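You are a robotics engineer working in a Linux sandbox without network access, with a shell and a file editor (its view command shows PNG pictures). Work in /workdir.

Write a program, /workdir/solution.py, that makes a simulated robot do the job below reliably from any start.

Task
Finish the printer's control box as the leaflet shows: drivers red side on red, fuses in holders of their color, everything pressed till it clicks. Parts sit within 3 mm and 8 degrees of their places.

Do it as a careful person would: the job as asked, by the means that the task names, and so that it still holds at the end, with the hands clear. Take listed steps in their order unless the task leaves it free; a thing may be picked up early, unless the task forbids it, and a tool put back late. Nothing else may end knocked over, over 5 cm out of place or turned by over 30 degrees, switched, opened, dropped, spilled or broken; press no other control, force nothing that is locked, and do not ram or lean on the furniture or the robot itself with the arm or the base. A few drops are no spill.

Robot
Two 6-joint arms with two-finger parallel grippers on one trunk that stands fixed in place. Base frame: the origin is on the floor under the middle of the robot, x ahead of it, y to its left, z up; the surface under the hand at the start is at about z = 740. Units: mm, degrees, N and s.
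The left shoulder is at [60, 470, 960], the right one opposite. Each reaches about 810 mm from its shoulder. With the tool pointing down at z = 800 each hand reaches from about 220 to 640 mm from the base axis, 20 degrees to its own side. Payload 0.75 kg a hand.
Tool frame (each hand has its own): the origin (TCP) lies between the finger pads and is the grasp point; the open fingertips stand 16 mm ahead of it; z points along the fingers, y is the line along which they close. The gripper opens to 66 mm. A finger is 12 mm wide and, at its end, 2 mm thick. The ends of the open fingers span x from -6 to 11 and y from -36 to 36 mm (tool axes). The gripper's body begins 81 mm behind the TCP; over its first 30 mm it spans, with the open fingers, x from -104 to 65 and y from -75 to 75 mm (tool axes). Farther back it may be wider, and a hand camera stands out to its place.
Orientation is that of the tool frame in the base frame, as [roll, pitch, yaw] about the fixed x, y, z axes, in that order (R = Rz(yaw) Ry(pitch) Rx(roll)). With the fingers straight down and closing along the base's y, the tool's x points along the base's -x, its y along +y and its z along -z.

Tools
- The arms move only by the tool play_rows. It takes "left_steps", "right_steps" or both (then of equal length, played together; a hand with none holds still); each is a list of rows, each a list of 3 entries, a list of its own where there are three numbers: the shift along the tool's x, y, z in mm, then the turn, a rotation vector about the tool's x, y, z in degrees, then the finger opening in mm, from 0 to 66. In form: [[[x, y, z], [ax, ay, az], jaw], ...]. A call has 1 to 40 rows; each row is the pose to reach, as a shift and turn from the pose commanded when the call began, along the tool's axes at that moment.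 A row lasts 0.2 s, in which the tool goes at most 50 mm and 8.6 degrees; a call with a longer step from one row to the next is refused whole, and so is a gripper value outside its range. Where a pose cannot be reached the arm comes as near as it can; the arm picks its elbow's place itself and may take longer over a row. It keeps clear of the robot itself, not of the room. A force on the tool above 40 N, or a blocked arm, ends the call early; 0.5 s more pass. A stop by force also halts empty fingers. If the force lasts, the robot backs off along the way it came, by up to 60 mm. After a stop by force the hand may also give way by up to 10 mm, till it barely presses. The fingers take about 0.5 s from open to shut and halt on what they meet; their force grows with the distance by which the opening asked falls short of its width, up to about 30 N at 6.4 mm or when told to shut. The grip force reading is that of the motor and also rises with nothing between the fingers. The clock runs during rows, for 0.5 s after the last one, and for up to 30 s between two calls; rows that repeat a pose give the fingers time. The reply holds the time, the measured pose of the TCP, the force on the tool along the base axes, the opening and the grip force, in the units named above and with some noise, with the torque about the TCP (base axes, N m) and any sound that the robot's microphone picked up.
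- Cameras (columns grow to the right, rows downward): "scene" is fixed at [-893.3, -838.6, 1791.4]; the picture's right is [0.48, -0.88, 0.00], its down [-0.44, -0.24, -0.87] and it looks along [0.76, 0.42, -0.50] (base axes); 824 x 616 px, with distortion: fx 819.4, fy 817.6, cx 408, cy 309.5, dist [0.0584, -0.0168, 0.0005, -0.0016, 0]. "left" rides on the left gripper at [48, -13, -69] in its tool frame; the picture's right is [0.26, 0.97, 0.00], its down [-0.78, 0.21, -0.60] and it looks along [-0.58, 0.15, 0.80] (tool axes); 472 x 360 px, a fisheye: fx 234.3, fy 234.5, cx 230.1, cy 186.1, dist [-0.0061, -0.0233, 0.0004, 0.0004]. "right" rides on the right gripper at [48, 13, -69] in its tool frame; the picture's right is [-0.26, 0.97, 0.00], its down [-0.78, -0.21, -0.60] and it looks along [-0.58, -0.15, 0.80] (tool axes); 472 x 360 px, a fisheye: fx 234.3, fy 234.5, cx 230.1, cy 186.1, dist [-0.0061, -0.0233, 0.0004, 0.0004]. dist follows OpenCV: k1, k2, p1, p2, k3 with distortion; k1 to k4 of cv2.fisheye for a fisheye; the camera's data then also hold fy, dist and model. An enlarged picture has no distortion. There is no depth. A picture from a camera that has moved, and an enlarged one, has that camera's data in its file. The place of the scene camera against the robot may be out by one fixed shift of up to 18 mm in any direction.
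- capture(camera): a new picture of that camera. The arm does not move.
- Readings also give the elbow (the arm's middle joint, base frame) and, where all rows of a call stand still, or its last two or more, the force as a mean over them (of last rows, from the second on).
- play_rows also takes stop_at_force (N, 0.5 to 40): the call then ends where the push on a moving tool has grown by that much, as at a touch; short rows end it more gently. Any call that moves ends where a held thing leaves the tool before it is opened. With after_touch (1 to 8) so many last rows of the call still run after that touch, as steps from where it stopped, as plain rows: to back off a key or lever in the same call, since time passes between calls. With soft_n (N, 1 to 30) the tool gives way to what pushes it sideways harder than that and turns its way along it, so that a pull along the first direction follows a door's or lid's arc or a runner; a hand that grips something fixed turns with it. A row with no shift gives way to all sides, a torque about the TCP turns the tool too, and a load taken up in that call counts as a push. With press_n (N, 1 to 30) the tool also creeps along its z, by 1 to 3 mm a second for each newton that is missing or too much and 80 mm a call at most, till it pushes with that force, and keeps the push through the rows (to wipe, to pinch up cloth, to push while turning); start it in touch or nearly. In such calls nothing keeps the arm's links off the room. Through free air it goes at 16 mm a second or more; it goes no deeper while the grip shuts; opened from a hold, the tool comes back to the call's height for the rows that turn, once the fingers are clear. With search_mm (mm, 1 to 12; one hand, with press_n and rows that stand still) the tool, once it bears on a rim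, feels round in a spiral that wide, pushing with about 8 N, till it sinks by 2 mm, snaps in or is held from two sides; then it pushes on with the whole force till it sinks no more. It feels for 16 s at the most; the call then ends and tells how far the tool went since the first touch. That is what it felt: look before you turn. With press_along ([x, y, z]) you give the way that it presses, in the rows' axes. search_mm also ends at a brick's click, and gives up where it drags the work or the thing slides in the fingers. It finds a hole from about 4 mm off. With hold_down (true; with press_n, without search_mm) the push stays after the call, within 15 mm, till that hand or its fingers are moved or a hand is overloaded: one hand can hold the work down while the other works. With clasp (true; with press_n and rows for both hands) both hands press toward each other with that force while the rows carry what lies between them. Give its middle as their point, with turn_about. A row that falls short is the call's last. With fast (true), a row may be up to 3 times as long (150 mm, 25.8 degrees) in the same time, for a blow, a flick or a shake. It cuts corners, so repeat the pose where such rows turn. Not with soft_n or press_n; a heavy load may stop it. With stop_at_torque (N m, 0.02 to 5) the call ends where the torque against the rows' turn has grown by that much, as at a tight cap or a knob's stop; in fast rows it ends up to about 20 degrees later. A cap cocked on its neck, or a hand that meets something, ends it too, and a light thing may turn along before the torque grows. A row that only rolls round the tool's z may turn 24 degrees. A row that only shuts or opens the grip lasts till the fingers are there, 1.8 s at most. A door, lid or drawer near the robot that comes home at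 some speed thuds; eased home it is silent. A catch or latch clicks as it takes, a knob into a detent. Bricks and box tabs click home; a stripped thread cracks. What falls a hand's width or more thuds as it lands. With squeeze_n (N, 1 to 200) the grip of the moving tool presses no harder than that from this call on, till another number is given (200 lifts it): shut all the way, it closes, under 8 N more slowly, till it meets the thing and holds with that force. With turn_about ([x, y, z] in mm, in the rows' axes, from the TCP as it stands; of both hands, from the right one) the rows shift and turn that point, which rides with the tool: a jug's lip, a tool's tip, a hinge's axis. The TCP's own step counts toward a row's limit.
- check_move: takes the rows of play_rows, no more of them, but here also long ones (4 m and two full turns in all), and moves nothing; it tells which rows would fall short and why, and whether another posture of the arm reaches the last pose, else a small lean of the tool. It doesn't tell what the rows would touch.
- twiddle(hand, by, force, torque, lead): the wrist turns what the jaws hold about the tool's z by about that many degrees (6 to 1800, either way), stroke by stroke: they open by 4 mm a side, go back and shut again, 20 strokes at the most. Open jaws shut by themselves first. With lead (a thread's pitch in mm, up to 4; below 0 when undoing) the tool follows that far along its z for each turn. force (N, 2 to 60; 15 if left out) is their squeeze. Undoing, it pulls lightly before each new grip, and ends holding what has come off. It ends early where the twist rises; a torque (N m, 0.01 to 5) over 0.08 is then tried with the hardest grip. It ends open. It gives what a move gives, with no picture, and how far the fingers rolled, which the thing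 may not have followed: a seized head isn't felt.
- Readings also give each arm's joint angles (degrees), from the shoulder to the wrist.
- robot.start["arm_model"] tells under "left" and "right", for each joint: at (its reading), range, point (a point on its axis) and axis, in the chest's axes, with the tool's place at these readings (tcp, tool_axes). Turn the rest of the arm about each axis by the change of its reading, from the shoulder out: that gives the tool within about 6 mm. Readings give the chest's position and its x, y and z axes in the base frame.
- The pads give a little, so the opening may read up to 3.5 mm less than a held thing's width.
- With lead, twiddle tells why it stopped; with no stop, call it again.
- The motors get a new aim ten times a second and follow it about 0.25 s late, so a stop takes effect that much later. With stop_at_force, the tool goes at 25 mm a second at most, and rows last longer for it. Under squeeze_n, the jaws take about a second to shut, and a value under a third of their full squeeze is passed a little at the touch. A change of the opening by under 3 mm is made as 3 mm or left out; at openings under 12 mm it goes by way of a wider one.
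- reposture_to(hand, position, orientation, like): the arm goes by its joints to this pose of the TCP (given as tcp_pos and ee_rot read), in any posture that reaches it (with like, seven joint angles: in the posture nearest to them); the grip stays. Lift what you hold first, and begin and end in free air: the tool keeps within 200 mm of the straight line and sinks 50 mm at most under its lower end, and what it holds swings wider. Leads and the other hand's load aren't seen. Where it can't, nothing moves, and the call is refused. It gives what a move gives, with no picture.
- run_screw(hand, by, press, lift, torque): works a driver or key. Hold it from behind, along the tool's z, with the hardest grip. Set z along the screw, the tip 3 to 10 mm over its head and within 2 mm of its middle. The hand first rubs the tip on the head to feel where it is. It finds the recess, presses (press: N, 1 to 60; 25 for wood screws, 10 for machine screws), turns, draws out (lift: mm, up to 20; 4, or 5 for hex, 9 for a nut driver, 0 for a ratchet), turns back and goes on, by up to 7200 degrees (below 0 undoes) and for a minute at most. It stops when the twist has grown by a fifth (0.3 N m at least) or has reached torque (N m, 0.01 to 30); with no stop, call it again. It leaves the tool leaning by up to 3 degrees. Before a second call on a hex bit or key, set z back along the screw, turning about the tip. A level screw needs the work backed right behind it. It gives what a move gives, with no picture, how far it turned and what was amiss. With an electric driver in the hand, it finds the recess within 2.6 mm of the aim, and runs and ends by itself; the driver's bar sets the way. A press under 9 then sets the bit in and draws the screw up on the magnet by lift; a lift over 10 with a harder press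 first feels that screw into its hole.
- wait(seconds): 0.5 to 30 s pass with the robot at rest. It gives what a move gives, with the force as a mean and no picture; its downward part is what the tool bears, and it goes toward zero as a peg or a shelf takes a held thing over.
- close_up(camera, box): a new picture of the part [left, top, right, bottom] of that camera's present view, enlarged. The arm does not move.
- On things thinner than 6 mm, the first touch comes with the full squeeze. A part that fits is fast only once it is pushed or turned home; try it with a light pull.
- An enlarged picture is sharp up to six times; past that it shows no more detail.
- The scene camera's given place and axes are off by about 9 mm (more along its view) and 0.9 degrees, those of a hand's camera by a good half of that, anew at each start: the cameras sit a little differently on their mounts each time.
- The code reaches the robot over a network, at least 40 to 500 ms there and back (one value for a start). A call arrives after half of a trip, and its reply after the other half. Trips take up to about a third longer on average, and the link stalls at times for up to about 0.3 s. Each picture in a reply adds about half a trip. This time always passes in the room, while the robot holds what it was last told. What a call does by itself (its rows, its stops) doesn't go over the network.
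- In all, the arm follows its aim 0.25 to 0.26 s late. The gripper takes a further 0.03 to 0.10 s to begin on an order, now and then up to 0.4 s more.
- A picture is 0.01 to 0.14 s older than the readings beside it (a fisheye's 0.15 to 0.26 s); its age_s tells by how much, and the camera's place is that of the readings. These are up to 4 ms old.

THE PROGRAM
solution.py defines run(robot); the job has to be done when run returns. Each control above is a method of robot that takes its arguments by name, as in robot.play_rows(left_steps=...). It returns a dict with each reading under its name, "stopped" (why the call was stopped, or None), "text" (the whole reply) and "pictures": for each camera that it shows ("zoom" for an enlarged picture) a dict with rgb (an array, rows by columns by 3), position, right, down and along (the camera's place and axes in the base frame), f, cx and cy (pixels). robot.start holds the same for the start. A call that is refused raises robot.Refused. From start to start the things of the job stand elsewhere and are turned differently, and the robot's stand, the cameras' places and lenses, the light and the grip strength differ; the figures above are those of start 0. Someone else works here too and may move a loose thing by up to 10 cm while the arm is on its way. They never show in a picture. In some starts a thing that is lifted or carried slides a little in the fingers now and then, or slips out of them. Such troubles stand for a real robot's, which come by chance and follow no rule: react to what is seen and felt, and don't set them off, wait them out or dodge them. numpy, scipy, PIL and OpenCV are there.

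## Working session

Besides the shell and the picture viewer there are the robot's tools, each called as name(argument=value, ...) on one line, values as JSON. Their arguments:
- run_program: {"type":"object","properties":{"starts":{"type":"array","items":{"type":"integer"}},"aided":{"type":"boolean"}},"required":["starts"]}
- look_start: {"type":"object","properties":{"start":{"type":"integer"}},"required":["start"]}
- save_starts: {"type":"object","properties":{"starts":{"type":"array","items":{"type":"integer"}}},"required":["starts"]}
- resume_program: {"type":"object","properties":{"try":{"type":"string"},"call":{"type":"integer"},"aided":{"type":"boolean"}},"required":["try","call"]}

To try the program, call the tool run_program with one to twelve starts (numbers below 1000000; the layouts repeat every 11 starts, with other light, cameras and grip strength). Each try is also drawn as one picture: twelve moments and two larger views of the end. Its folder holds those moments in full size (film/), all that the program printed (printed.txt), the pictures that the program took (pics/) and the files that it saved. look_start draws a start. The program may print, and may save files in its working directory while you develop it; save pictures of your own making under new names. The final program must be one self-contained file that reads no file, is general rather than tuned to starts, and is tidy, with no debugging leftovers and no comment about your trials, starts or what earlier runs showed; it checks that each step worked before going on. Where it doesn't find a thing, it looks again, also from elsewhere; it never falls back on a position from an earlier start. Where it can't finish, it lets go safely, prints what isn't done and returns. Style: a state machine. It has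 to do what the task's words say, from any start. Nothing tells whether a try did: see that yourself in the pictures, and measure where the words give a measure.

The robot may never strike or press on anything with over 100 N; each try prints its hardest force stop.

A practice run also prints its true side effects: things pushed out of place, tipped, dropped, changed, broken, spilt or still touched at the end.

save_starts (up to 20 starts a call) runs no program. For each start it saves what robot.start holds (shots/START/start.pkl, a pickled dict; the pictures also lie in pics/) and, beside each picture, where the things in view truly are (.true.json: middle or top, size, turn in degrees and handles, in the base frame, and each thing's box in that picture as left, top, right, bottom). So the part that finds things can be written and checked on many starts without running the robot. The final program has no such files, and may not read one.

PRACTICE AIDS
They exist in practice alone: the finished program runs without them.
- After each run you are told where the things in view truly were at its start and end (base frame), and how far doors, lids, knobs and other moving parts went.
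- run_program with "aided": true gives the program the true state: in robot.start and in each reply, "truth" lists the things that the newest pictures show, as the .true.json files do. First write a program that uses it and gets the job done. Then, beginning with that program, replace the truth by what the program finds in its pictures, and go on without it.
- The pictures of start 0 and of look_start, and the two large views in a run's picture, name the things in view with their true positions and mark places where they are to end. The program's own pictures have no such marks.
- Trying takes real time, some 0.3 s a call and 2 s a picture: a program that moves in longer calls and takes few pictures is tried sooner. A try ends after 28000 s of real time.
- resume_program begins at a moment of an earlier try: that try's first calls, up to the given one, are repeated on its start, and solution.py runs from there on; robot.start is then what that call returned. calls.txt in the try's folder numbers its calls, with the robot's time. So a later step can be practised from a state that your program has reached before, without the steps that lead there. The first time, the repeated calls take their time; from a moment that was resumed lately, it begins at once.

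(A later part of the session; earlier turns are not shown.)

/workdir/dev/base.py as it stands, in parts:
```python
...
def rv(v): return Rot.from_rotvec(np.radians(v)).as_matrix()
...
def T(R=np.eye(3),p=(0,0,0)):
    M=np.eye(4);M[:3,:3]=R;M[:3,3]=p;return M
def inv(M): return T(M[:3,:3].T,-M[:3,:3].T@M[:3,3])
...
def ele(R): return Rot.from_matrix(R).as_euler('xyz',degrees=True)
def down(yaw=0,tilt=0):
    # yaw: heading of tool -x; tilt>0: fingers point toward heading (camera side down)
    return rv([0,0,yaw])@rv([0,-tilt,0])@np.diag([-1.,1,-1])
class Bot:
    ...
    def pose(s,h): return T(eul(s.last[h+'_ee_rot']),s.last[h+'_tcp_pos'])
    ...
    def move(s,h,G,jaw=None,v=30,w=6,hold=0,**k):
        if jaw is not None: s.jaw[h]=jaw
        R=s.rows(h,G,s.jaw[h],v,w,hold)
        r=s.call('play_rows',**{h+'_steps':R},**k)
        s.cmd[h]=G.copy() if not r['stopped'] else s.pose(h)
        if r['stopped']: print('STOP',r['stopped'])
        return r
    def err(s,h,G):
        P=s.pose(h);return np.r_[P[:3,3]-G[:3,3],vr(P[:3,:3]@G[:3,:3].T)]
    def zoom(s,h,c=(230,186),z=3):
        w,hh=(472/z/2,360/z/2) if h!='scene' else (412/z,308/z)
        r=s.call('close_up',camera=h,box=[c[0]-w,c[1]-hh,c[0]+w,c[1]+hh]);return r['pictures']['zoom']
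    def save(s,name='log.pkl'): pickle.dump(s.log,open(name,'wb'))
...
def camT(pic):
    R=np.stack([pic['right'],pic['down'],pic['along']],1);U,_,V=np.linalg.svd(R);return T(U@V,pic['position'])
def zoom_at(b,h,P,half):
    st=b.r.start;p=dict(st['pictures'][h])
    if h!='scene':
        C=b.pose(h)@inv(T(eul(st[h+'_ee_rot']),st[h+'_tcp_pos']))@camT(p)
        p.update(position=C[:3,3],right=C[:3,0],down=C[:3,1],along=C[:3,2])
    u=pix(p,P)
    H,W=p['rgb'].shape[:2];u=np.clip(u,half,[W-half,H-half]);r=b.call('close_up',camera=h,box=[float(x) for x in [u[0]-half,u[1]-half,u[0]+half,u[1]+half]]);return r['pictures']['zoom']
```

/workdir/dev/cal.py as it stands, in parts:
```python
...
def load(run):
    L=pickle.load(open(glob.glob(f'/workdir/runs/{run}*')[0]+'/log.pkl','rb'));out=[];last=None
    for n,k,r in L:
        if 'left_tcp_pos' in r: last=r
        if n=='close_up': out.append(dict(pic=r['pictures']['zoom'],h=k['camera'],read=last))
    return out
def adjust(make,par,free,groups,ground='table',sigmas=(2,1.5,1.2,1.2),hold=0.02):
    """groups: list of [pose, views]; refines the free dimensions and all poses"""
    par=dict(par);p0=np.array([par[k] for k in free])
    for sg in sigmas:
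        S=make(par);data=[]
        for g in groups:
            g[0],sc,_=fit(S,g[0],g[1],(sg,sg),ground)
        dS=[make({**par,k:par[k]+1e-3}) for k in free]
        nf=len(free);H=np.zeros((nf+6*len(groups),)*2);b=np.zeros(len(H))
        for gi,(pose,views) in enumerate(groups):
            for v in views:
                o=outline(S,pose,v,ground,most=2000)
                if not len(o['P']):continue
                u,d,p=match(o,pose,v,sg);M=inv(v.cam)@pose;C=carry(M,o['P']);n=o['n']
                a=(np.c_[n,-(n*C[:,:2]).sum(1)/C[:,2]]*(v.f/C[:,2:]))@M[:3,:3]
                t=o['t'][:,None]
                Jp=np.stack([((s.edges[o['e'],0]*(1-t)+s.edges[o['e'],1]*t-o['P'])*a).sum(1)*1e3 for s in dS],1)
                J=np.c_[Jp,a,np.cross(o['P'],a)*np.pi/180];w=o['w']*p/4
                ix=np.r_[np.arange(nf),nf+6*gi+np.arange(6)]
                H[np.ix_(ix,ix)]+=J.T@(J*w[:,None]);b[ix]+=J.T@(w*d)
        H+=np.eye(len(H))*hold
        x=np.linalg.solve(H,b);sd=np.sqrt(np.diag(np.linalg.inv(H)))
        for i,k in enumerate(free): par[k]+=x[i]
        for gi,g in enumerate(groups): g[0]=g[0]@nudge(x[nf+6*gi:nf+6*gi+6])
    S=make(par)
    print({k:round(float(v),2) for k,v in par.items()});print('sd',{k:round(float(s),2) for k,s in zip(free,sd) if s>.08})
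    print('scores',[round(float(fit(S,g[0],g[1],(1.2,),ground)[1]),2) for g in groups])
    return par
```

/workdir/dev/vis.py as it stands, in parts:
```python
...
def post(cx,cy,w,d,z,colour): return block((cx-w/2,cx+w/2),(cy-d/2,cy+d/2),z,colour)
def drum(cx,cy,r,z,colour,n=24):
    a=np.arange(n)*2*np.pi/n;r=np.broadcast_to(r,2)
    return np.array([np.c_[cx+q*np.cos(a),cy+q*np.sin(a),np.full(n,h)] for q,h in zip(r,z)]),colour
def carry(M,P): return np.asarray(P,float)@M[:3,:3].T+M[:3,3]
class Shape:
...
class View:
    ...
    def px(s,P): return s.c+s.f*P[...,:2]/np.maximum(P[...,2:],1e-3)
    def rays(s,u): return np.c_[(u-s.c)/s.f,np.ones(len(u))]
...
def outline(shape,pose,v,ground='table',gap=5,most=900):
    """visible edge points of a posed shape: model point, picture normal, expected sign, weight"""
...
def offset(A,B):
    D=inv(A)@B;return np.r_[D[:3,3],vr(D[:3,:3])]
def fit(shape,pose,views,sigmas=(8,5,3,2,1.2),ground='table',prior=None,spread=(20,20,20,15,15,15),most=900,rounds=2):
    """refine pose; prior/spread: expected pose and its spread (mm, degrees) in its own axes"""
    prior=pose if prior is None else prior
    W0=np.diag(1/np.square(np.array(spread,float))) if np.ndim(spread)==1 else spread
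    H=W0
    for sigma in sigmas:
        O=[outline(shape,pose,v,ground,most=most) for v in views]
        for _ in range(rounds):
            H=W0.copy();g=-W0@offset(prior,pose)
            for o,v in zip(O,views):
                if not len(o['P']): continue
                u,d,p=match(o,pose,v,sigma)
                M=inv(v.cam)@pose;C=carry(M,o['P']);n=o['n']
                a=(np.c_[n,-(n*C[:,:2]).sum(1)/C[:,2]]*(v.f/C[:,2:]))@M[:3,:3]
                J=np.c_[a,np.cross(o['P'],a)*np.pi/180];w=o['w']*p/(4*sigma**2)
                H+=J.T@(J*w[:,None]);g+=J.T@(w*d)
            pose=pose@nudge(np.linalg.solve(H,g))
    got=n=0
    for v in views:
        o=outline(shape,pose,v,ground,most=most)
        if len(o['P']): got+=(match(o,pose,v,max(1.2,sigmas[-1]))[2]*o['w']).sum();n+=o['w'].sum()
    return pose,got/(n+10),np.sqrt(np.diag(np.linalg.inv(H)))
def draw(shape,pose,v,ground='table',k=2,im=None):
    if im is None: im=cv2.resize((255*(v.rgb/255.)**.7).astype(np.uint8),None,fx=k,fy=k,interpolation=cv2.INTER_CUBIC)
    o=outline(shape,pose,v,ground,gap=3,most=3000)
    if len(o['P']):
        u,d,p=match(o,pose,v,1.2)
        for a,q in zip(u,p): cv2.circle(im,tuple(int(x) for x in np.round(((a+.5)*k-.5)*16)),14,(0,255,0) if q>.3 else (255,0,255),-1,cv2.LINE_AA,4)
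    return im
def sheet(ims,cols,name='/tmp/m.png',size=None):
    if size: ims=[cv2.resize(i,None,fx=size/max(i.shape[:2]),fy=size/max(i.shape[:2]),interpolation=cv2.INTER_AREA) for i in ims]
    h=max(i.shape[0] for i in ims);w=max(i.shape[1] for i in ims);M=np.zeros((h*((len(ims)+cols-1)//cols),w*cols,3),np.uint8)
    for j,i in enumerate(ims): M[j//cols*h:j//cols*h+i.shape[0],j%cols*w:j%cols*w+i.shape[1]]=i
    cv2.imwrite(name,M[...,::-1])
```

View /tmp/m.png

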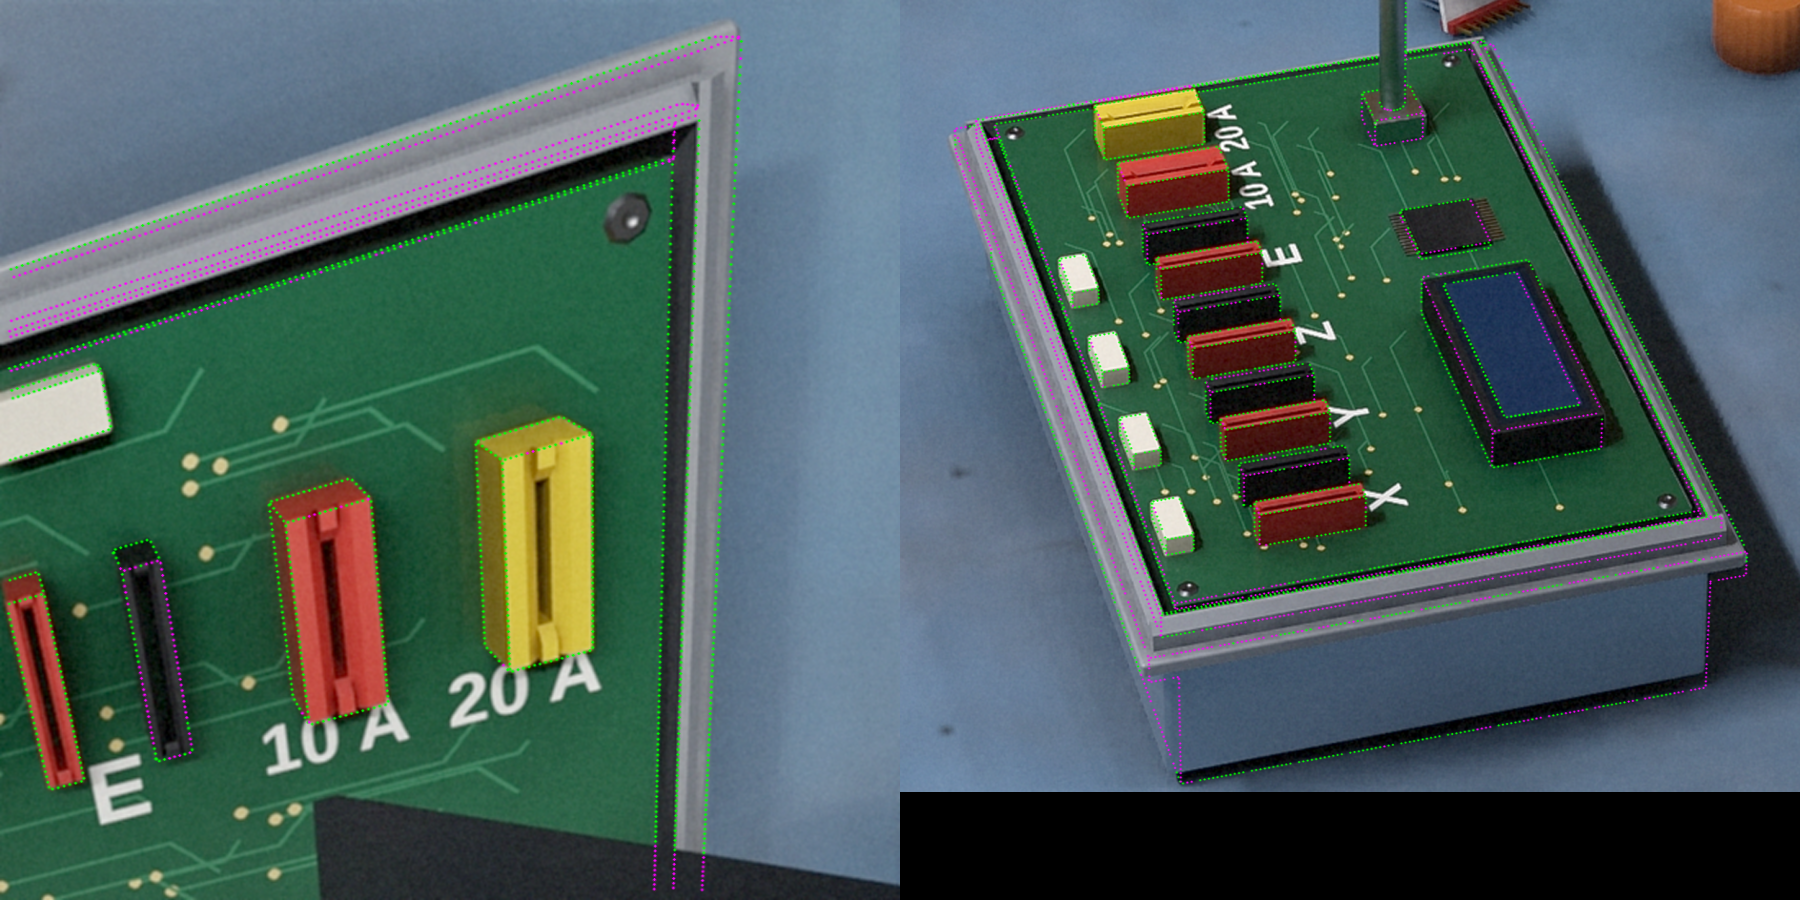

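```bash
cd /workdir; cat > /tmp/a.py <<'E'
import sys,json;sys.path.insert(0,'/workdir/dev')
from cal import *
par,G=pickle.load(open('/tmp/g3.pkl','rb'))
def rect(pose,v,x,y,z,k):
    X,Y=np.meshgrid(np.arange(x[0],x[1],1/k),np.arange(y[1],y[0],-1/k));P=np.stack([X,Y,np.full_like(X,z)],-1)
    u=v.px(carry(inv(v.cam)@pose,P)).astype(np.float32);im=cv2.remap(v.rgb,u[...,0],u[...,1],cv2.INTER_CUBIC)
    im=(255*(im/255.)**.7).astype(np.uint8)
    for a in range(int(x[0]),int(x[1])):
        if a%2==0: cv2.line(im,(int((a-x[0])*k),0),(int((a-x[0])*k),12 if a%10 else 400),(255,255,0),1)
    for a in range(int(y[0]),int(y[1])):
        if a%2==0: cv2.line(im,(0,int((y[1]-a)*k)),(12 if a%10 else 400,int((y[1]-a)*k)),(255,255,0),1)
    return im
ims=[]
for g,i,x,y in [(0,2,(70,100),(40,70)),(1,1,(-100,-70),(40,70)),(1,3,(70,100),(-70,-40)),(2,0,(-100,-70),(-70,-40)),(4,0,(70,100),(40,70)),(4,0,(-100,-70),(40,70)),(4,0,(70,100),(-70,-40)),(4,0,(-100,-70),(-70,-40))]:
    ims.append(rect(G[g][0],G[g][1][i],x,y,47,12))
ims.append(rect(G[0][0],G[0][1][2],(55,85),(8,38),47+8.73,12))
ims.append(rect(G[0][0],G[0][1][2],(6,36),(8,38),47+8.24,12))
ims.append(rect(G[1][0],G[1][1][1],(-78,-48),(8,38),47+8.24,12))
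ims.append(rect(G[3][0],G[3][1][2],(55,85),(8,38),47+8.73,12))
sheet(ims,4)
E
python3 /tmp/a.py
```

```text
(no output)
```

View /tmp/m.png

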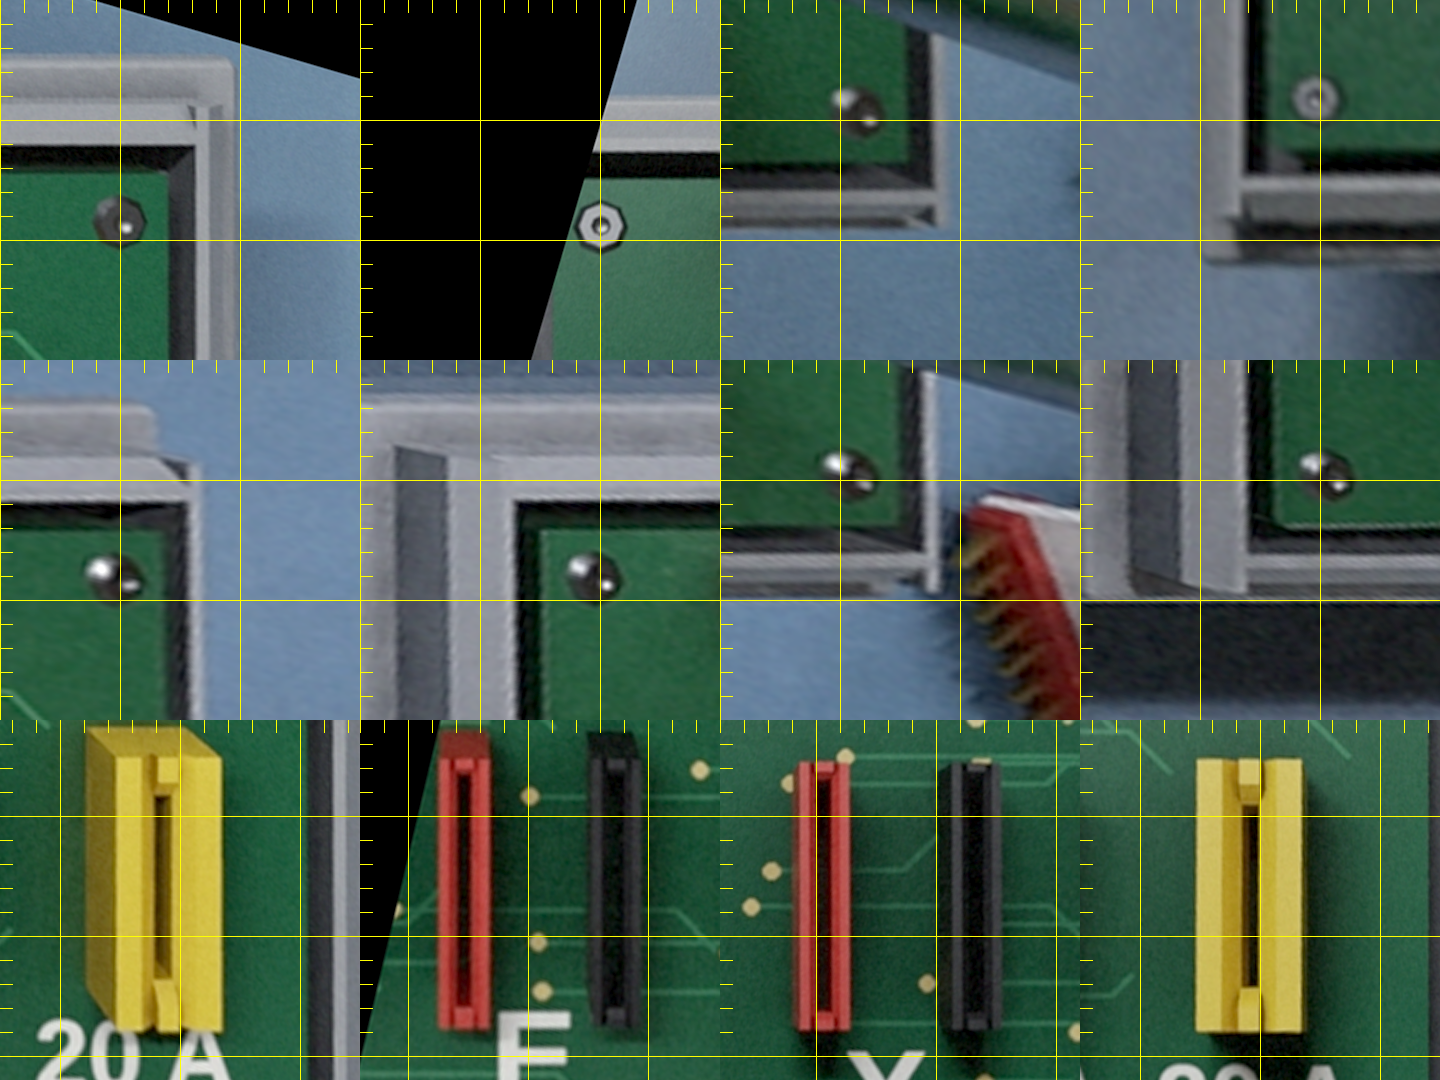

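```bash
cd /workdir
cat > /tmp/a.py <<'E'
import sys,json;sys.path.insert(0,'/workdir/dev')
from cal import *
def driver(p):
    a=p['hh'];b=a+p['pt']
    S=[post(0,0,p['pw'],p['pl'],(a,b),'white'),post(-6.35,0,p['hw'],p['hl'],(0,a),'red'),post(6.35,0,p['hw'],p['hl'],(0,a),'black'),post(0,0,p['kw'],p['kl'],(b+p['k0'],p['kt']),'grey')]
    S+=[post(x,(i-3.5)*2.54,p['nw'],p['nw'],(-p['nl'],0),'gold') for x in(-6.35,6.35) for i in range(8)]
    return Shape(S)
def fuse(p):
    return Shape([post(0,0,p['t'],p['w'],(0,p['h']),'yellow'),post(0,0,p['ct'],19.1,(p['h'],p['H']),'yellow')]+[post(0,s*p['by'],p['bt'],p['bw'],(-p['bl'],0),'grey') for s in(1,-1)])
D=load('006');ims=[]
def search(S,rest,V,c):
    best=None
    v=V[0];ray=v.cam[:3,:3]@v.rays(np.array([c],float))[0];P=v.cam[:3,3]+ray*(747-v.cam[2,3])/ray[2]
    for yaw in range(0,360,15):
        r=fit(S,T(rv([0,0,yaw]),P)@rest,V,(16,10,6,3,2),most=250,spread=(10,10,10,4,4,4) ,rounds=1)
        if best is None or r[1]>best[1]:best=r
    return fit(S,best[0],V,(4,3,2,1.2))
pd=dict(hh=2.5,pt=1.6,pw=15.3,pl=20.3,hw=2.5,hl=20.3,kw=11,kl=13,k0=1,kt=16,nw=.64,nl=6)
pf=dict(t=5,w=18.3,h=10.3,ct=5.6,H=12.3,by=4.6,bt=.65,bw=5.2,bl=6.5)
for make,par,rest,ds,cs in [(driver,pd,T(rv([0,-104,0]))@T(p=[0,0,-5]),D[22:26],[(265,250),(265,240),(270,240),(260,240)]),(fuse,pf,T(rv([0,-88,0]))@T(p=[0,0,-3]),D[26:30],[(245,250),(265,260),(280,250),(290,230)])]:
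    S=make(par);G=[]
    for d,c in zip(ds,cs):
        V=[View(d['pic'])];t=time.time();r=search(S,rest,V,c);print(r[1],r[0][:3,3],ele(r[0][:3,:3]),r[2],time.time()-t);G.append([r[0],V])
    par=adjust(make,par,list(par),G,sigmas=(6,5,4,3,3,2,2,1.5,1.2,1.2),hold=.2);S=make(par)
    for g in G: print(carry(g[0],[0,0,5 if make is driver else 3]),g[0][:3,2])
    ims+=[draw(S,g[0],g[1][0])[230:770,230:770] for g in G]
sheet(ims,4,size=470)
E
python3 /tmp/a.py
```

```text
0.656297627017352 [463.09 205.35 743.38] [-177.61  -74.91  -80.13] [0.41 0.18 0.07 0.26 0.5  0.25] 0.5517504215240479
0.583683344045918 [466.81 203.77 743.45] [-178.76  -74.8   -79.31] [0.32 0.17 0.18 0.25 0.34 0.19] 0.5475165843963623
0.658483680919427 [466.92 199.25 742.06] [-178.01  -74.04  -79.9 ] [0.25 0.04 0.25 0.3  0.32 0.17] 0.5574667453765869
0.6304398590846617 [463.11 196.62 742.3 ] [-174.99  -75.85  -82.28] [0.29 0.18 0.15 0.25 0.35 0.18] 0.5607573986053467
{'hh': 2.51, 'pt': 1.63, 'pw': 15.2, 'pl': 20.42, 'hw': 2.51, 'hl': 20.33, 'kw': 9.04, 'kl': 14.06, 'k0': 0.55, 'kt': 17.09, 'nw': 0.57, 'nl': 5.41}
sd {'pw': 0.11, 'pl': 0.09, 'hl': 0.08, 'kw': 0.16, 'kl': 0.08}
scores [0.78, 0.68, 0.69, 0.77]
[464.09 200.64 742.12] [ 0.21 -0.94 -0.26]
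[467.88 199.1  741.99] [ 0.2  -0.94 -0.27]
[467.96 194.62 740.79] [ 0.21 -0.94 -0.28]
[464.33 192.23 741.42] [ 0.21 -0.94 -0.27]
0.618559445114594 [293.01  84.37 738.58] [   7.48  -85.49 -175.96] [0.57 0.17 0.22 0.43 1.22 1.11] 0.3166615962982178
0.5619552533789429 [296.42  83.04 738.58] [ -26.78  -85.38 -140.35] [0.6  0.18 0.23 0.46 1.24 1.16] 0.3091444969177246
0.6700177758815069 [296.73  78.5  738.46] [ -61.63  -87.11 -106.1 ] [0.77 0.48 0.12 0.46 1.   1.04] 0.2873547077178955
0.6560495546468305 [294.39  77.12 739.97] [ 21.03 -86.9  172.57] [0.69 0.13 0.41 0.54 1.   1.21] 0.2773592472076416
{'t': 4.9, 'w': 18.45, 'h': 10.72, 'ct': 5.91, 'H': 12.65, 'by': 4.8, 'bt': 0.05, 'bw': 5.44, 'bl': 6.61}
sd {'t': 0.17, 'w': 0.11, 'h': 0.09, 'ct': 0.26, 'H': 0.09, 'bt': 0.12}
scores [0.74, 0.68, 0.79, 0.66]
[296.53  85.73 736.87] [0.98 0.2  0.05]
[300.23  83.33 736.77] [0.97 0.22 0.05]
[299.65  77.85 736.32] [0.98 0.21 0.02]
[295.42  76.49 736.14] [0.98 0.21 0.01]
```

View /tmp/m.png

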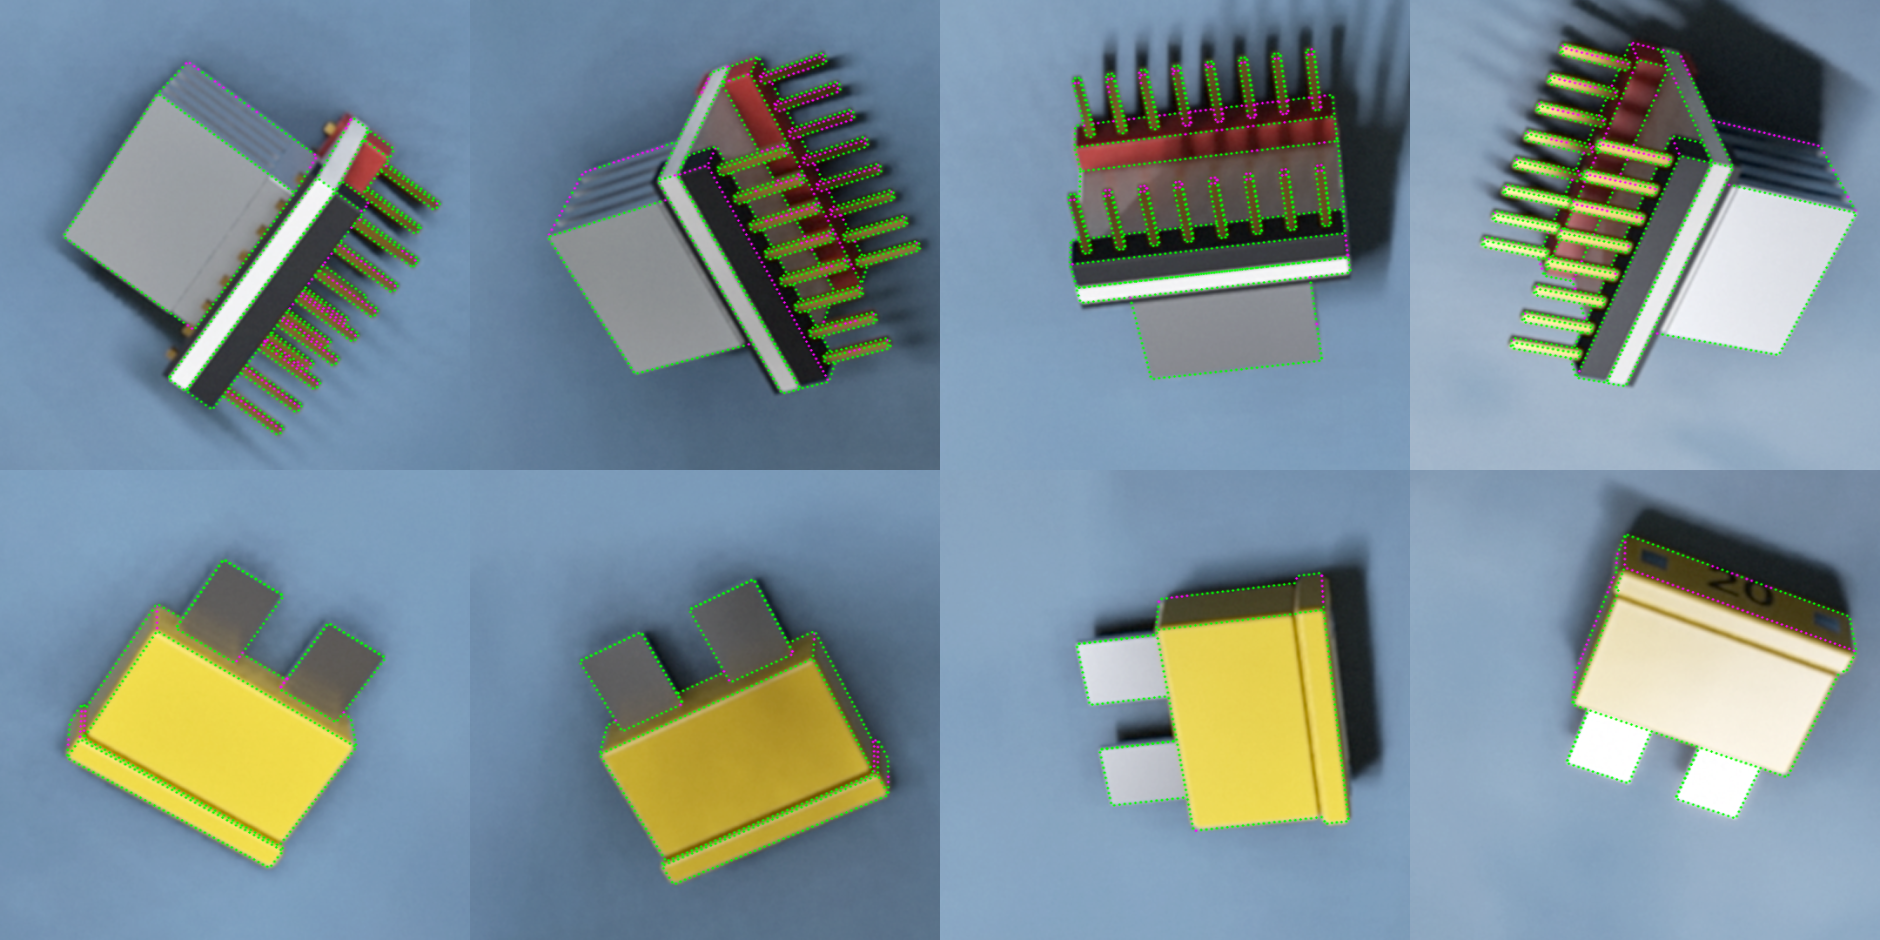

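```bash
cd /workdir
cat > /tmp/a.py <<'E'
import sys,json;sys.path.insert(0,'/workdir/dev')
from cal import *
def knob(p): return Shape([drum(0,0,(12.5,p['r1']),(0,p['h1']),'orange',32),drum(0,0,(p['r1'],p['r2']),(p['h1'],18),'orange',32)])
def cover(p):
    H=p['H']
    S=[post(0,0,186,126,(0,H),'teal'),post(p['gx'],p['gy'],p['gw'],p['gd'],(H,56),'teal'),post(p['wx'],p['wy'],p['ww'],p['wd'],(H,H+p['wh']),'grey'),drum(p['hx'],p['hy'],p['hr'],(H,H+.05),'black',16)]
    S+=[post(p['vx']+(i-4)*p['vp'],p['gy'],p['vw'],p['vd'],(56,56.05),'black') for i in range(9)]
    return Shape(S)
D=load('006');ims=[]
par=dict(r1=12.3,h1=17,r2=11.3);S=knob(par);G=[]
for d,c in zip(D[30:34],[(275,235),(265,225),(255,230),(248,265)]):
    v=View(d['pic']);ray=v.cam[:3,:3]@v.rays(np.array([c],float))[0];P=v.cam[:3,3]+ray*(744-v.cam[2,3])/ray[2]
    r=fit(S,T(p=P-[0,0,9]),[v],(20,12,8,5,3,2),spread=(10,10,10,3,3,1));print(r[1],r[0][:3,3],r[2]);G.append([r[0],[v]])
par=adjust(knob,par,list(par),G,sigmas=(4,3,2,2,1.5),hold=.5);S=knob(par)
ims+=[draw(S,g[0],g[1][0])[180:780,230:830] for g in G[1:3]]
par=dict(H=38,gx=0,gy=0,gw=70,gd=26,wx=-33,wy=-31,ww=48,wd=19,wh=.3,hx=60,hy=-31,hr=4.5,vx=0,vp=7,vw=2.5,vd=18);S=cover(par);G=[]
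B=T(rv([0,0,-174]),[557,-237,740])
for i in range(3):
    V=[View(d['pic']) for d in D[16+2*i:18+2*i]];best=None
    for dx in (-10,0,10):
      for dy in (-10,0,10):
        r=fit(S,B@T(p=[dx,dy,0]),V[:1],(12,8,5,3,2),most=300,spread=(10,10,5,2,2,3))
        if best is None or r[1]>best[1]:best=r
    print(best[1],offset(B,best[0]));G.append([best[0],V])
    ims.append(draw(S,best[0],V[0]))
ims.append(draw(S,G[0][0],G[0][1][1]))
sheet(ims,3,size=600)
E
python3 /tmp/a.py
cat > solution.py <<'E'
import sys; sys.path.insert(0,'/workdir/dev')
from base import *
def run(robot):
    b=Bot(robot)
    b.move('right',T(down(0),[350,-300,1000]))
    h='left'
    b.move(h,T(down(0),[330,300,900]))
    for jaw in [66,50,36,24,12]:
        b.move(h,b.cmd[h],jaw=jaw,hold=4)
        b.zoom(h,z=2)
        for s in (1,-1): zoom_at(b,h,(b.pose(h)@[0,s*jaw/2,4,1])[:3],45)
    b.move(h,T(down(-90,60),[330,60,920]),jaw=30)
    for roll in (0,90,180):
        G=T(down(-90,80)@rv([0,0,roll]),[330,0,920])
        b.move(h,G);print(b.err(h,G),b.last['left_joint angles'])
        b.move('right',T(down(90,0),[330,-70,970]));print(b.err('right',b.cmd['right']))
        zoom_at(b,'right',[330,10,920],70)
        zoom_at(b,'scene',[330,60,920],110)
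    b.save()
E
```

```text
0.5092276779002227 [537.58 102.8  732.07] [0.27 0.23 0.49 1.19 1.3  0.98]
0.46295436268344176 [541.88  98.96 731.66] [0.35 0.28 0.5  1.15 1.36 0.99]
0.47017647985950717 [539.85  92.59 731.48] [0.19 0.36 0.44 0.92 0.92 0.98]
0.5655298470934768 [535.    94.62 733.28] [0.3  0.33 0.83 1.12 0.98 0.99]
{'r1': 12.48, 'h1': 16.18, 'r2': 11.5}
sd {'h1': 0.19, 'r2': 0.08}
scores [0.52, 0.49, 0.42, 0.49]
0.7547185096079945 [-6.44 -1.98  1.23 -1.8   0.86  1.52]
0.7409860292320162 [-7.28 -6.99  1.04 -1.41  0.92  1.53]
0.6672585291950868 [-1.05  0.01  0.67 -0.75  0.53  1.67]
```

View /tmp/m.png

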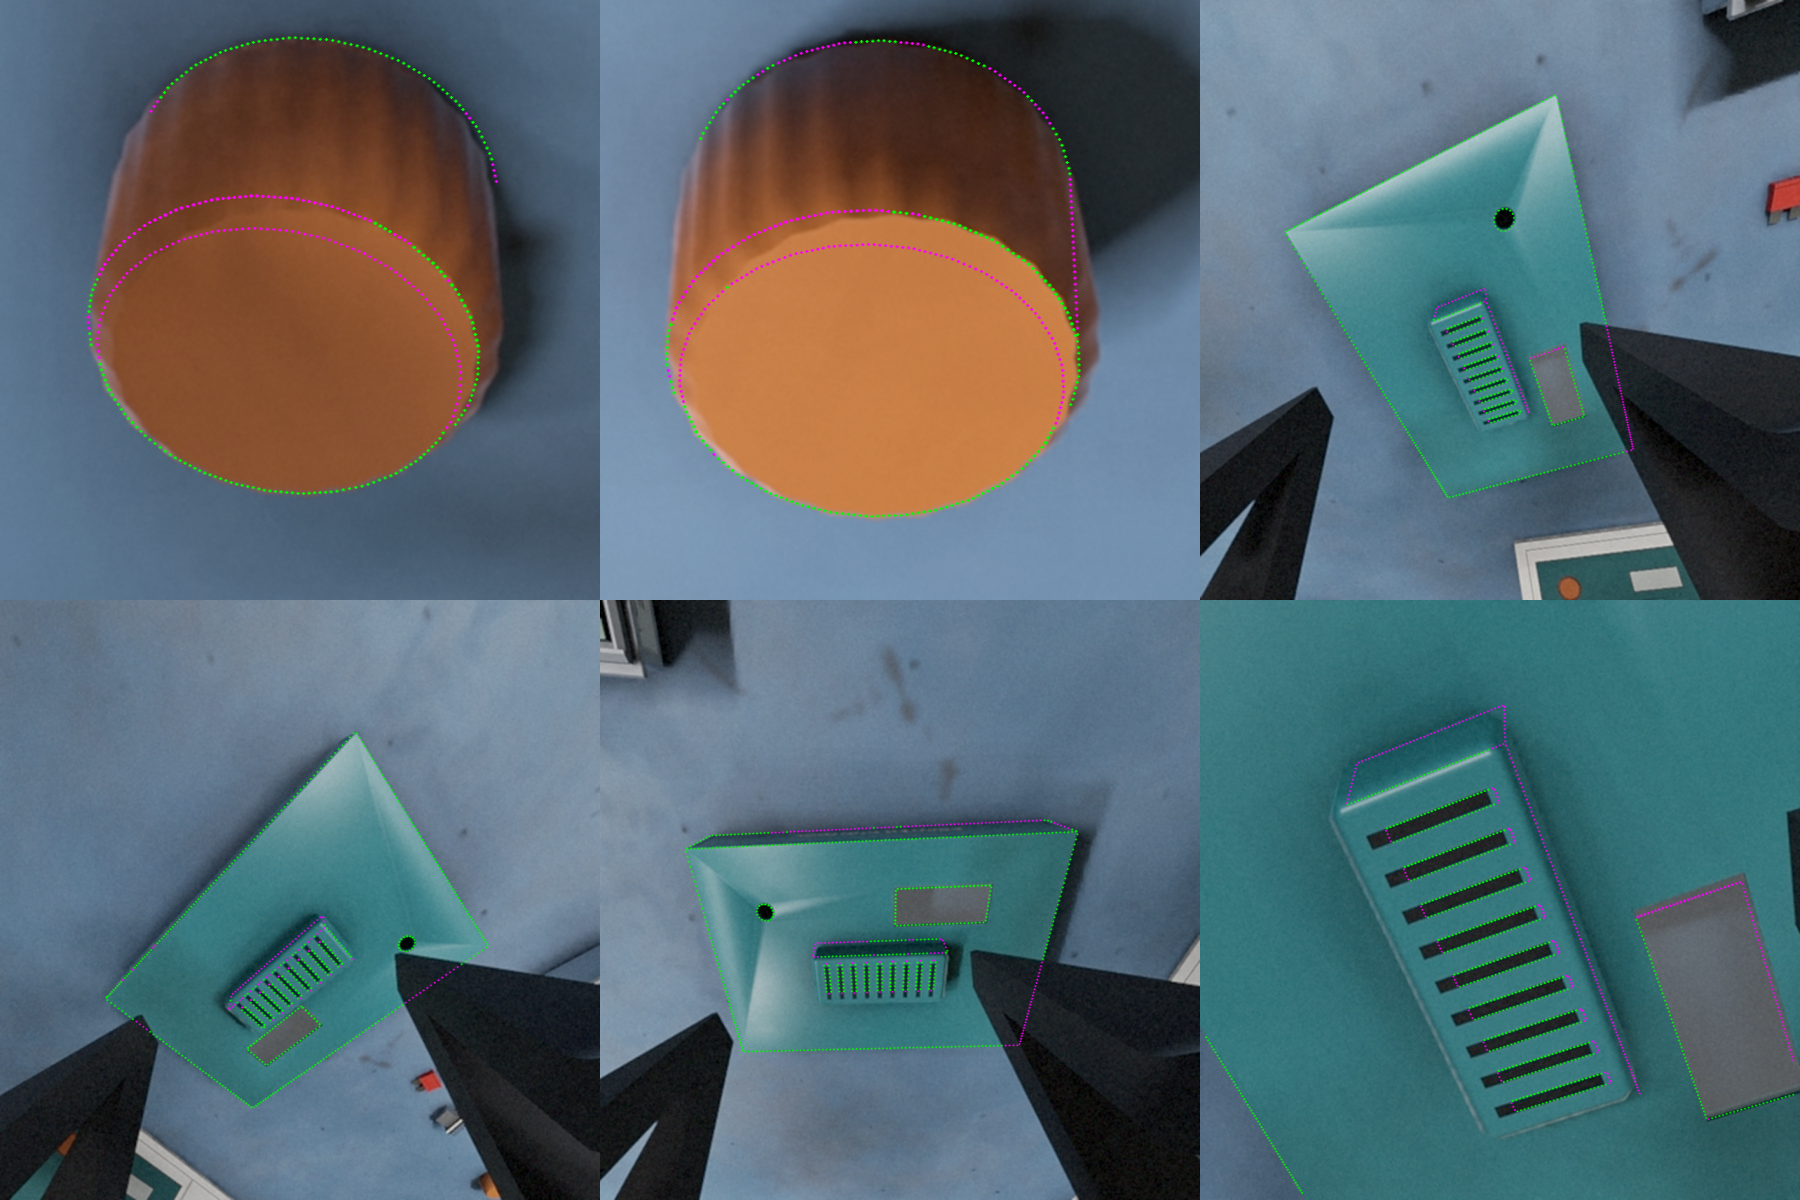

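run_program(starts=[2])

```text
start 2: the program ran to its end; ended at 28 s after 35 calls; force stops 0; side effects: none; picture: runs/007_start2/film.png
truly, at the start (base frame, mm): control box middle [547.0, 0.0, 784.0], turned -90.0 degrees; stepper driver middle [581.0, -128.0, 747.0], turned 20.0 degrees; stepper driver middle [310.0, 141.0, 747.0], turned -142.0 degrees; stepper driver middle [361.0, 56.0, 747.0], turned -167.0 degrees; stepper driver middle [622.0, 125.0, 747.0], turned 121.0 degrees; red fuse middle [613.0, 270.0, 743.0], turned -52.0 degrees; yellow fuse middle [478.0, 201.0, 743.0], turned 172.0 degrees; box cover middle [546.0, -393.0, 768.0], turned -96.0 degrees; menu knob middle [345.0, 0.0, 749.0], turned 99.0 degrees; fuse rack middle [647.0, 205.0, 746.0], turned -90.0 degrees
truly, at the end (base frame, mm): control box middle [547.0, 0.0, 784.0], turned -90.0 degrees; stepper driver middle [581.0, -128.0, 747.0], turned 20.0 degrees; stepper driver middle [310.0, 141.0, 747.0], turned -142.0 degrees; stepper driver middle [361.0, 56.0, 747.0], turned -167.0 degrees; stepper driver middle [622.0, 125.0, 747.0], turned 121.0 degrees; red fuse middle [613.0, 270.0, 743.0], turned -52.0 degrees; yellow fuse middle [478.0, 201.0, 743.0], turned 172.0 degrees; box cover middle [546.0, -393.0, 768.0], turned -96.0 degrees; menu knob middle [345.0, 0.0, 749.0], turned 99.0 degrees; fuse rack middle [647.0, 205.0, 746.0], turned -90.0 degrees
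[ 1.5   3.5  -0.6   1.    0.23  0.22] [45.0, 29.0, 0.0, 112.8, 121.7, 54.6, -147.4]
[ 0.4 -3.1  0.2  0.   0.1 -0.7]
[ 1.5   1.6   0.6   0.65 60.99 10.98] [45.0, 29.2, 0.0, 112.4, 121.7, 54.8, -175.5]
[ 0.7 -2.6  0.4  0.1 -0.  -0.6]
[  1.5    0.7   -0.6    1.18 148.29  27.86] [45.0, 29.3, 0.0, 111.9, 120.4, 54.2, -175.6]
[ 0.6 -2.5  0.5  0.1 -0.  -0.6]
```

```bash
cd /workdir; python3 - <<'E'
import sys;sys.path.insert(0,'dev')
from cal import *
D=load('007')
g=lambda i:(255*(D[i]['pic']['rgb']/255.)**.5).astype(np.uint8)
sheet([g(0),g(1),g(2),g(7),g(15),g(17),g(16),g(18)],4,size=470)
E
```

```text
(no output)
```

View /tmp/m.png

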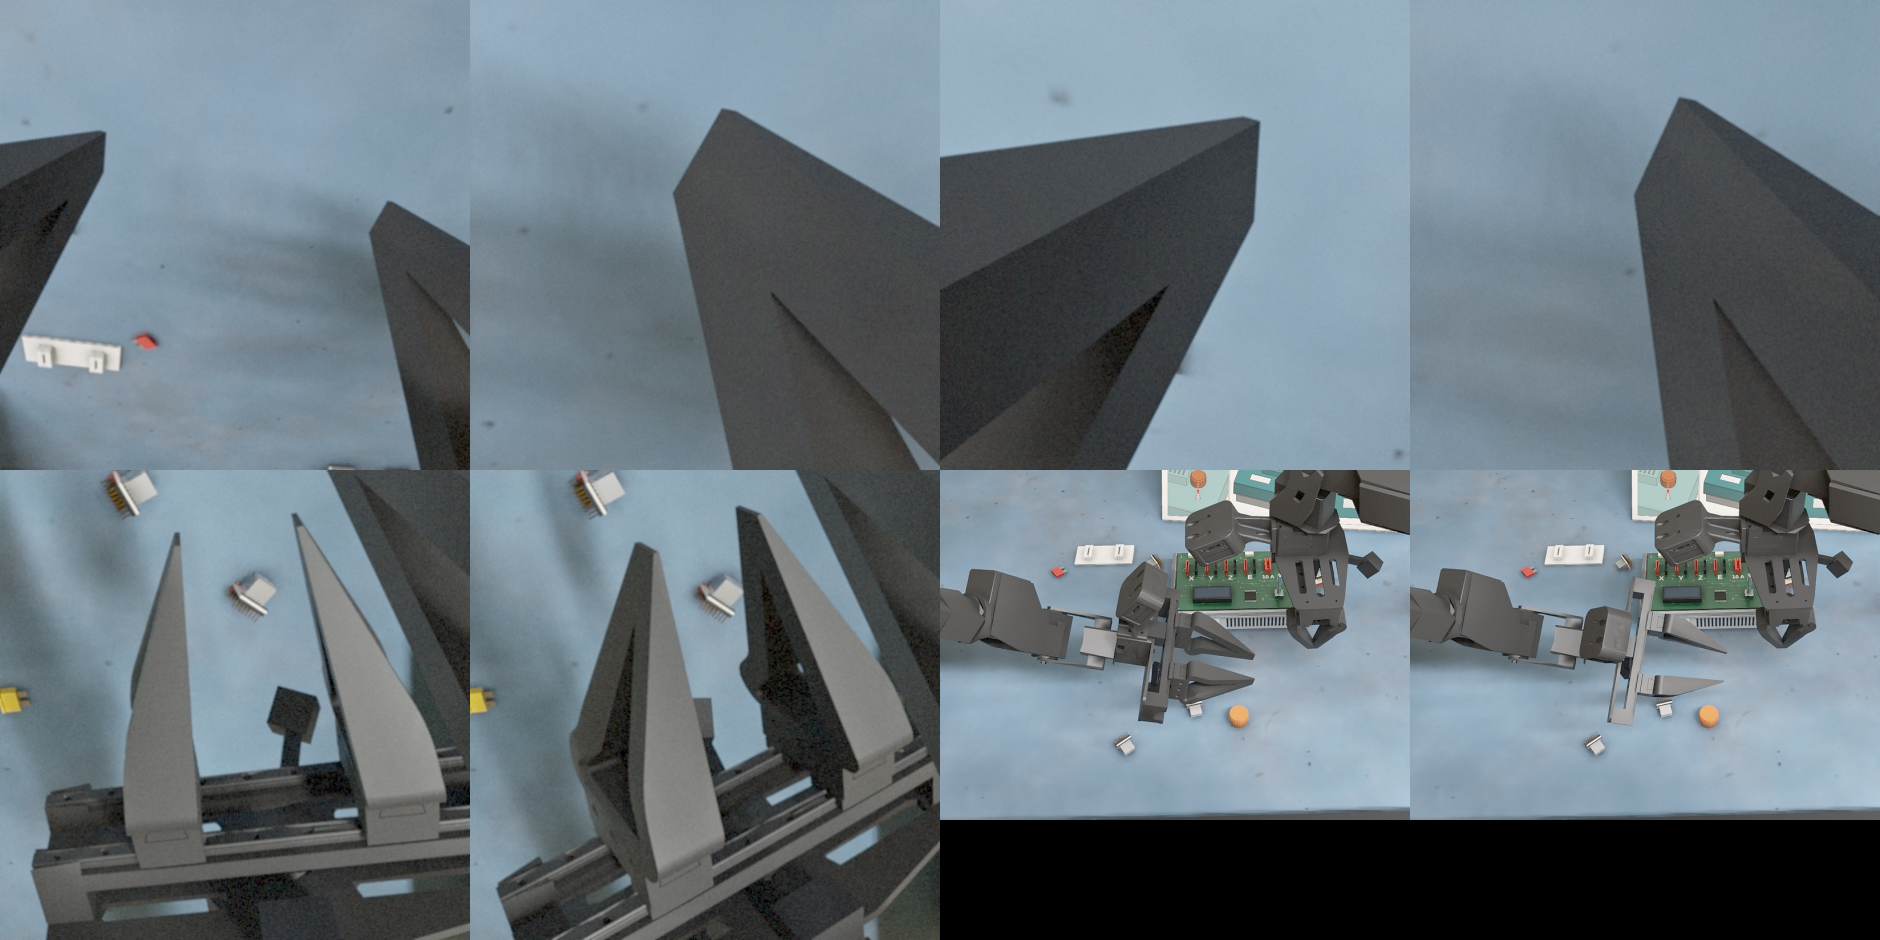

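```bash
cd /workdir; python3 - <<'E'
import re
s=open('dev/vis.py').read()
s=s.replace("O=[outline(shape,pose,v,ground,most=most) for v in views]","O=[outline(sh,pose,v,ground,most=most) for sh,v in zip(shapes,views)]")
s=s.replace("    H=W0\n","    H=W0;shapes=shape if isinstance(shape,list) else [shape]*len(views)\n")
s=s.replace("    for v in views:\n        o=outline(shape,pose,v,ground,most=most)","    for sh,v in zip(shapes,views):\n        o=outline(sh,pose,v,ground,most=most)")
open('dev/vis.py','w').write(s)
s=open('dev/cal.py').read()
s=s.replace("""            for v in views:
                o=outline(S,pose,v,ground,most=2000)""","""            for vi,v in enumerate(views):
                pick=lambda s:s[vi] if isinstance(s,list) else s
                o=outline(pick(S),pose,v,ground,most=2000)""").replace("for s in dS]","for s in map(pick,dS)]")
open('dev/cal.py','w').write(s)
E
cat > /tmp/a.py <<'E'
import sys,json;sys.path.insert(0,'/workdir/dev')
from cal import *
def fingers(p,o):
    S=[]
    for s in (1,-1):
        ring=lambda x0,x1,y0,y1,z:[(x0,s*(o/2+y0),z),(x1,s*(o/2+y0),z),(x1,s*(o/2+y1),z),(x0,s*(o/2+y1),z)]
        S.append((np.array([ring(p['X0'],p['X1'],p['Y0'],p['Y1'],-24),ring(p['x0'],p['x1'],p['y0'],p['y1'],16)],float),'black'))
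        S.append((np.array([ring(p['X0']-14,p['X1']+14,p['Y0']-1,p['Y1']+14,-60),ring(p['X0']-2,p['X1']+2,p['Y0']-1,p['Y1']+2,-20)],float),'hidden'))
    return Shape(S)
D=load('007')[:15];V=[];O=[]
for d in D:
    V.append(View(d['pic'],inv(pose(d['read'],'left'))@camT(d['pic'])));O.append(d['read']['left_grip_width'])
print(O,V[0].cam)
par=dict(x0=-5,x1=5,y0=0,y1=1.5,X0=-14,X1=19,Y0=0,Y1=13)
make=lambda p:[fingers(p,o) for o in O]
# triangulate hand-picked corners first
def ray(i,u): return V[i].cam[:3,:3]@V[i].rays(np.array([u],float)*472/470)[0]
def tri(obs):
    f=lambda X:np.concatenate([V[i].px(carry(inv(V[i].cam),X+[0,s*O[i]/2,0]))-np.array(u)*472/470 for i,s,u in obs]);r=least_squares(f,[0,0,10.]);return r.x,r.fun
print(tri([(1,1,(253,108)),(2,-1,(320,121)),(7,1,(270,97))]),tri([(1,1,(203,192)),(2,-1,(314,222)),(7,1,(224,195))]),tri([(1,1,(301,291)),(2,-1,(229,284)),(7,1,(304,298))]))
S=make(par);best=None
for dx in (-4,0,4):
  for dy in (-4,0,4):
    r=fit(S,T(p=[dx,dy,0]),V,(25,15,10),spread=(6,6,6,.5,.5,.5),most=100)
    if best is None or r[1]>best[1]:best=r
print(best[1],offset(np.eye(4),best[0]))
G=[[best[0],V]]
par=adjust(make,par,'x0 y0 y1 X0 X1 Y0 Y1'.split(),G,sigmas=(20,15,12,10,8,6,5,4,3,2,1.5,1.2),hold=.3);print(offset(np.eye(4),G[0][0]));S=make(par)
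sheet([draw(S[i],G[0][0],V[i]) for i in (0,1,2,7,8,12,13,14)],4,size=470)
E
python3 /tmp/a.py
```

```text
[66.0, 66.0, 66.0, 49.9, 49.9, 49.9, 36.0, 36.0, 36.0, 24.0, 24.0, 24.0, 12.0, 12.0, 12.0] [[  0.26  -0.78  -0.58  47.68]
 [  0.97   0.2    0.15 -12.63]
 [ -0.    -0.6    0.8  -69.15]
 [  0.     0.     0.     1.  ]]
(array([ 8.73,  2.4 , 12.04]), array([ 0.86, -1.3 ,  0.04,  0.43, -0.8 ,  0.75])) (array([-1.43,  2.47, 12.38]), array([ 0.56, -0.49,  0.11,  0.02, -0.6 ,  0.42])) (array([ 4.92,  1.76, -9.08]), array([ 6.4 , -0.86,  1.32,  0.88, -6.93, -0.08]))
0.7598148573998323 [ 3.8   2.04 -5.32  0.03  0.58  0.19]
{'x0': -4.78, 'x1': 5.0, 'y0': -0.29, 'y1': 1.72, 'X0': -25.7, 'X1': 7.21, 'Y0': 4.13, 'Y1': 19.74}
sd {'X0': 0.69, 'X1': 0.5, 'Y0': 0.09, 'Y1': 0.21}
scores [0.64]
[ 5.68  2.17 -4.09 -0.21 -7.38 -0.06]
```

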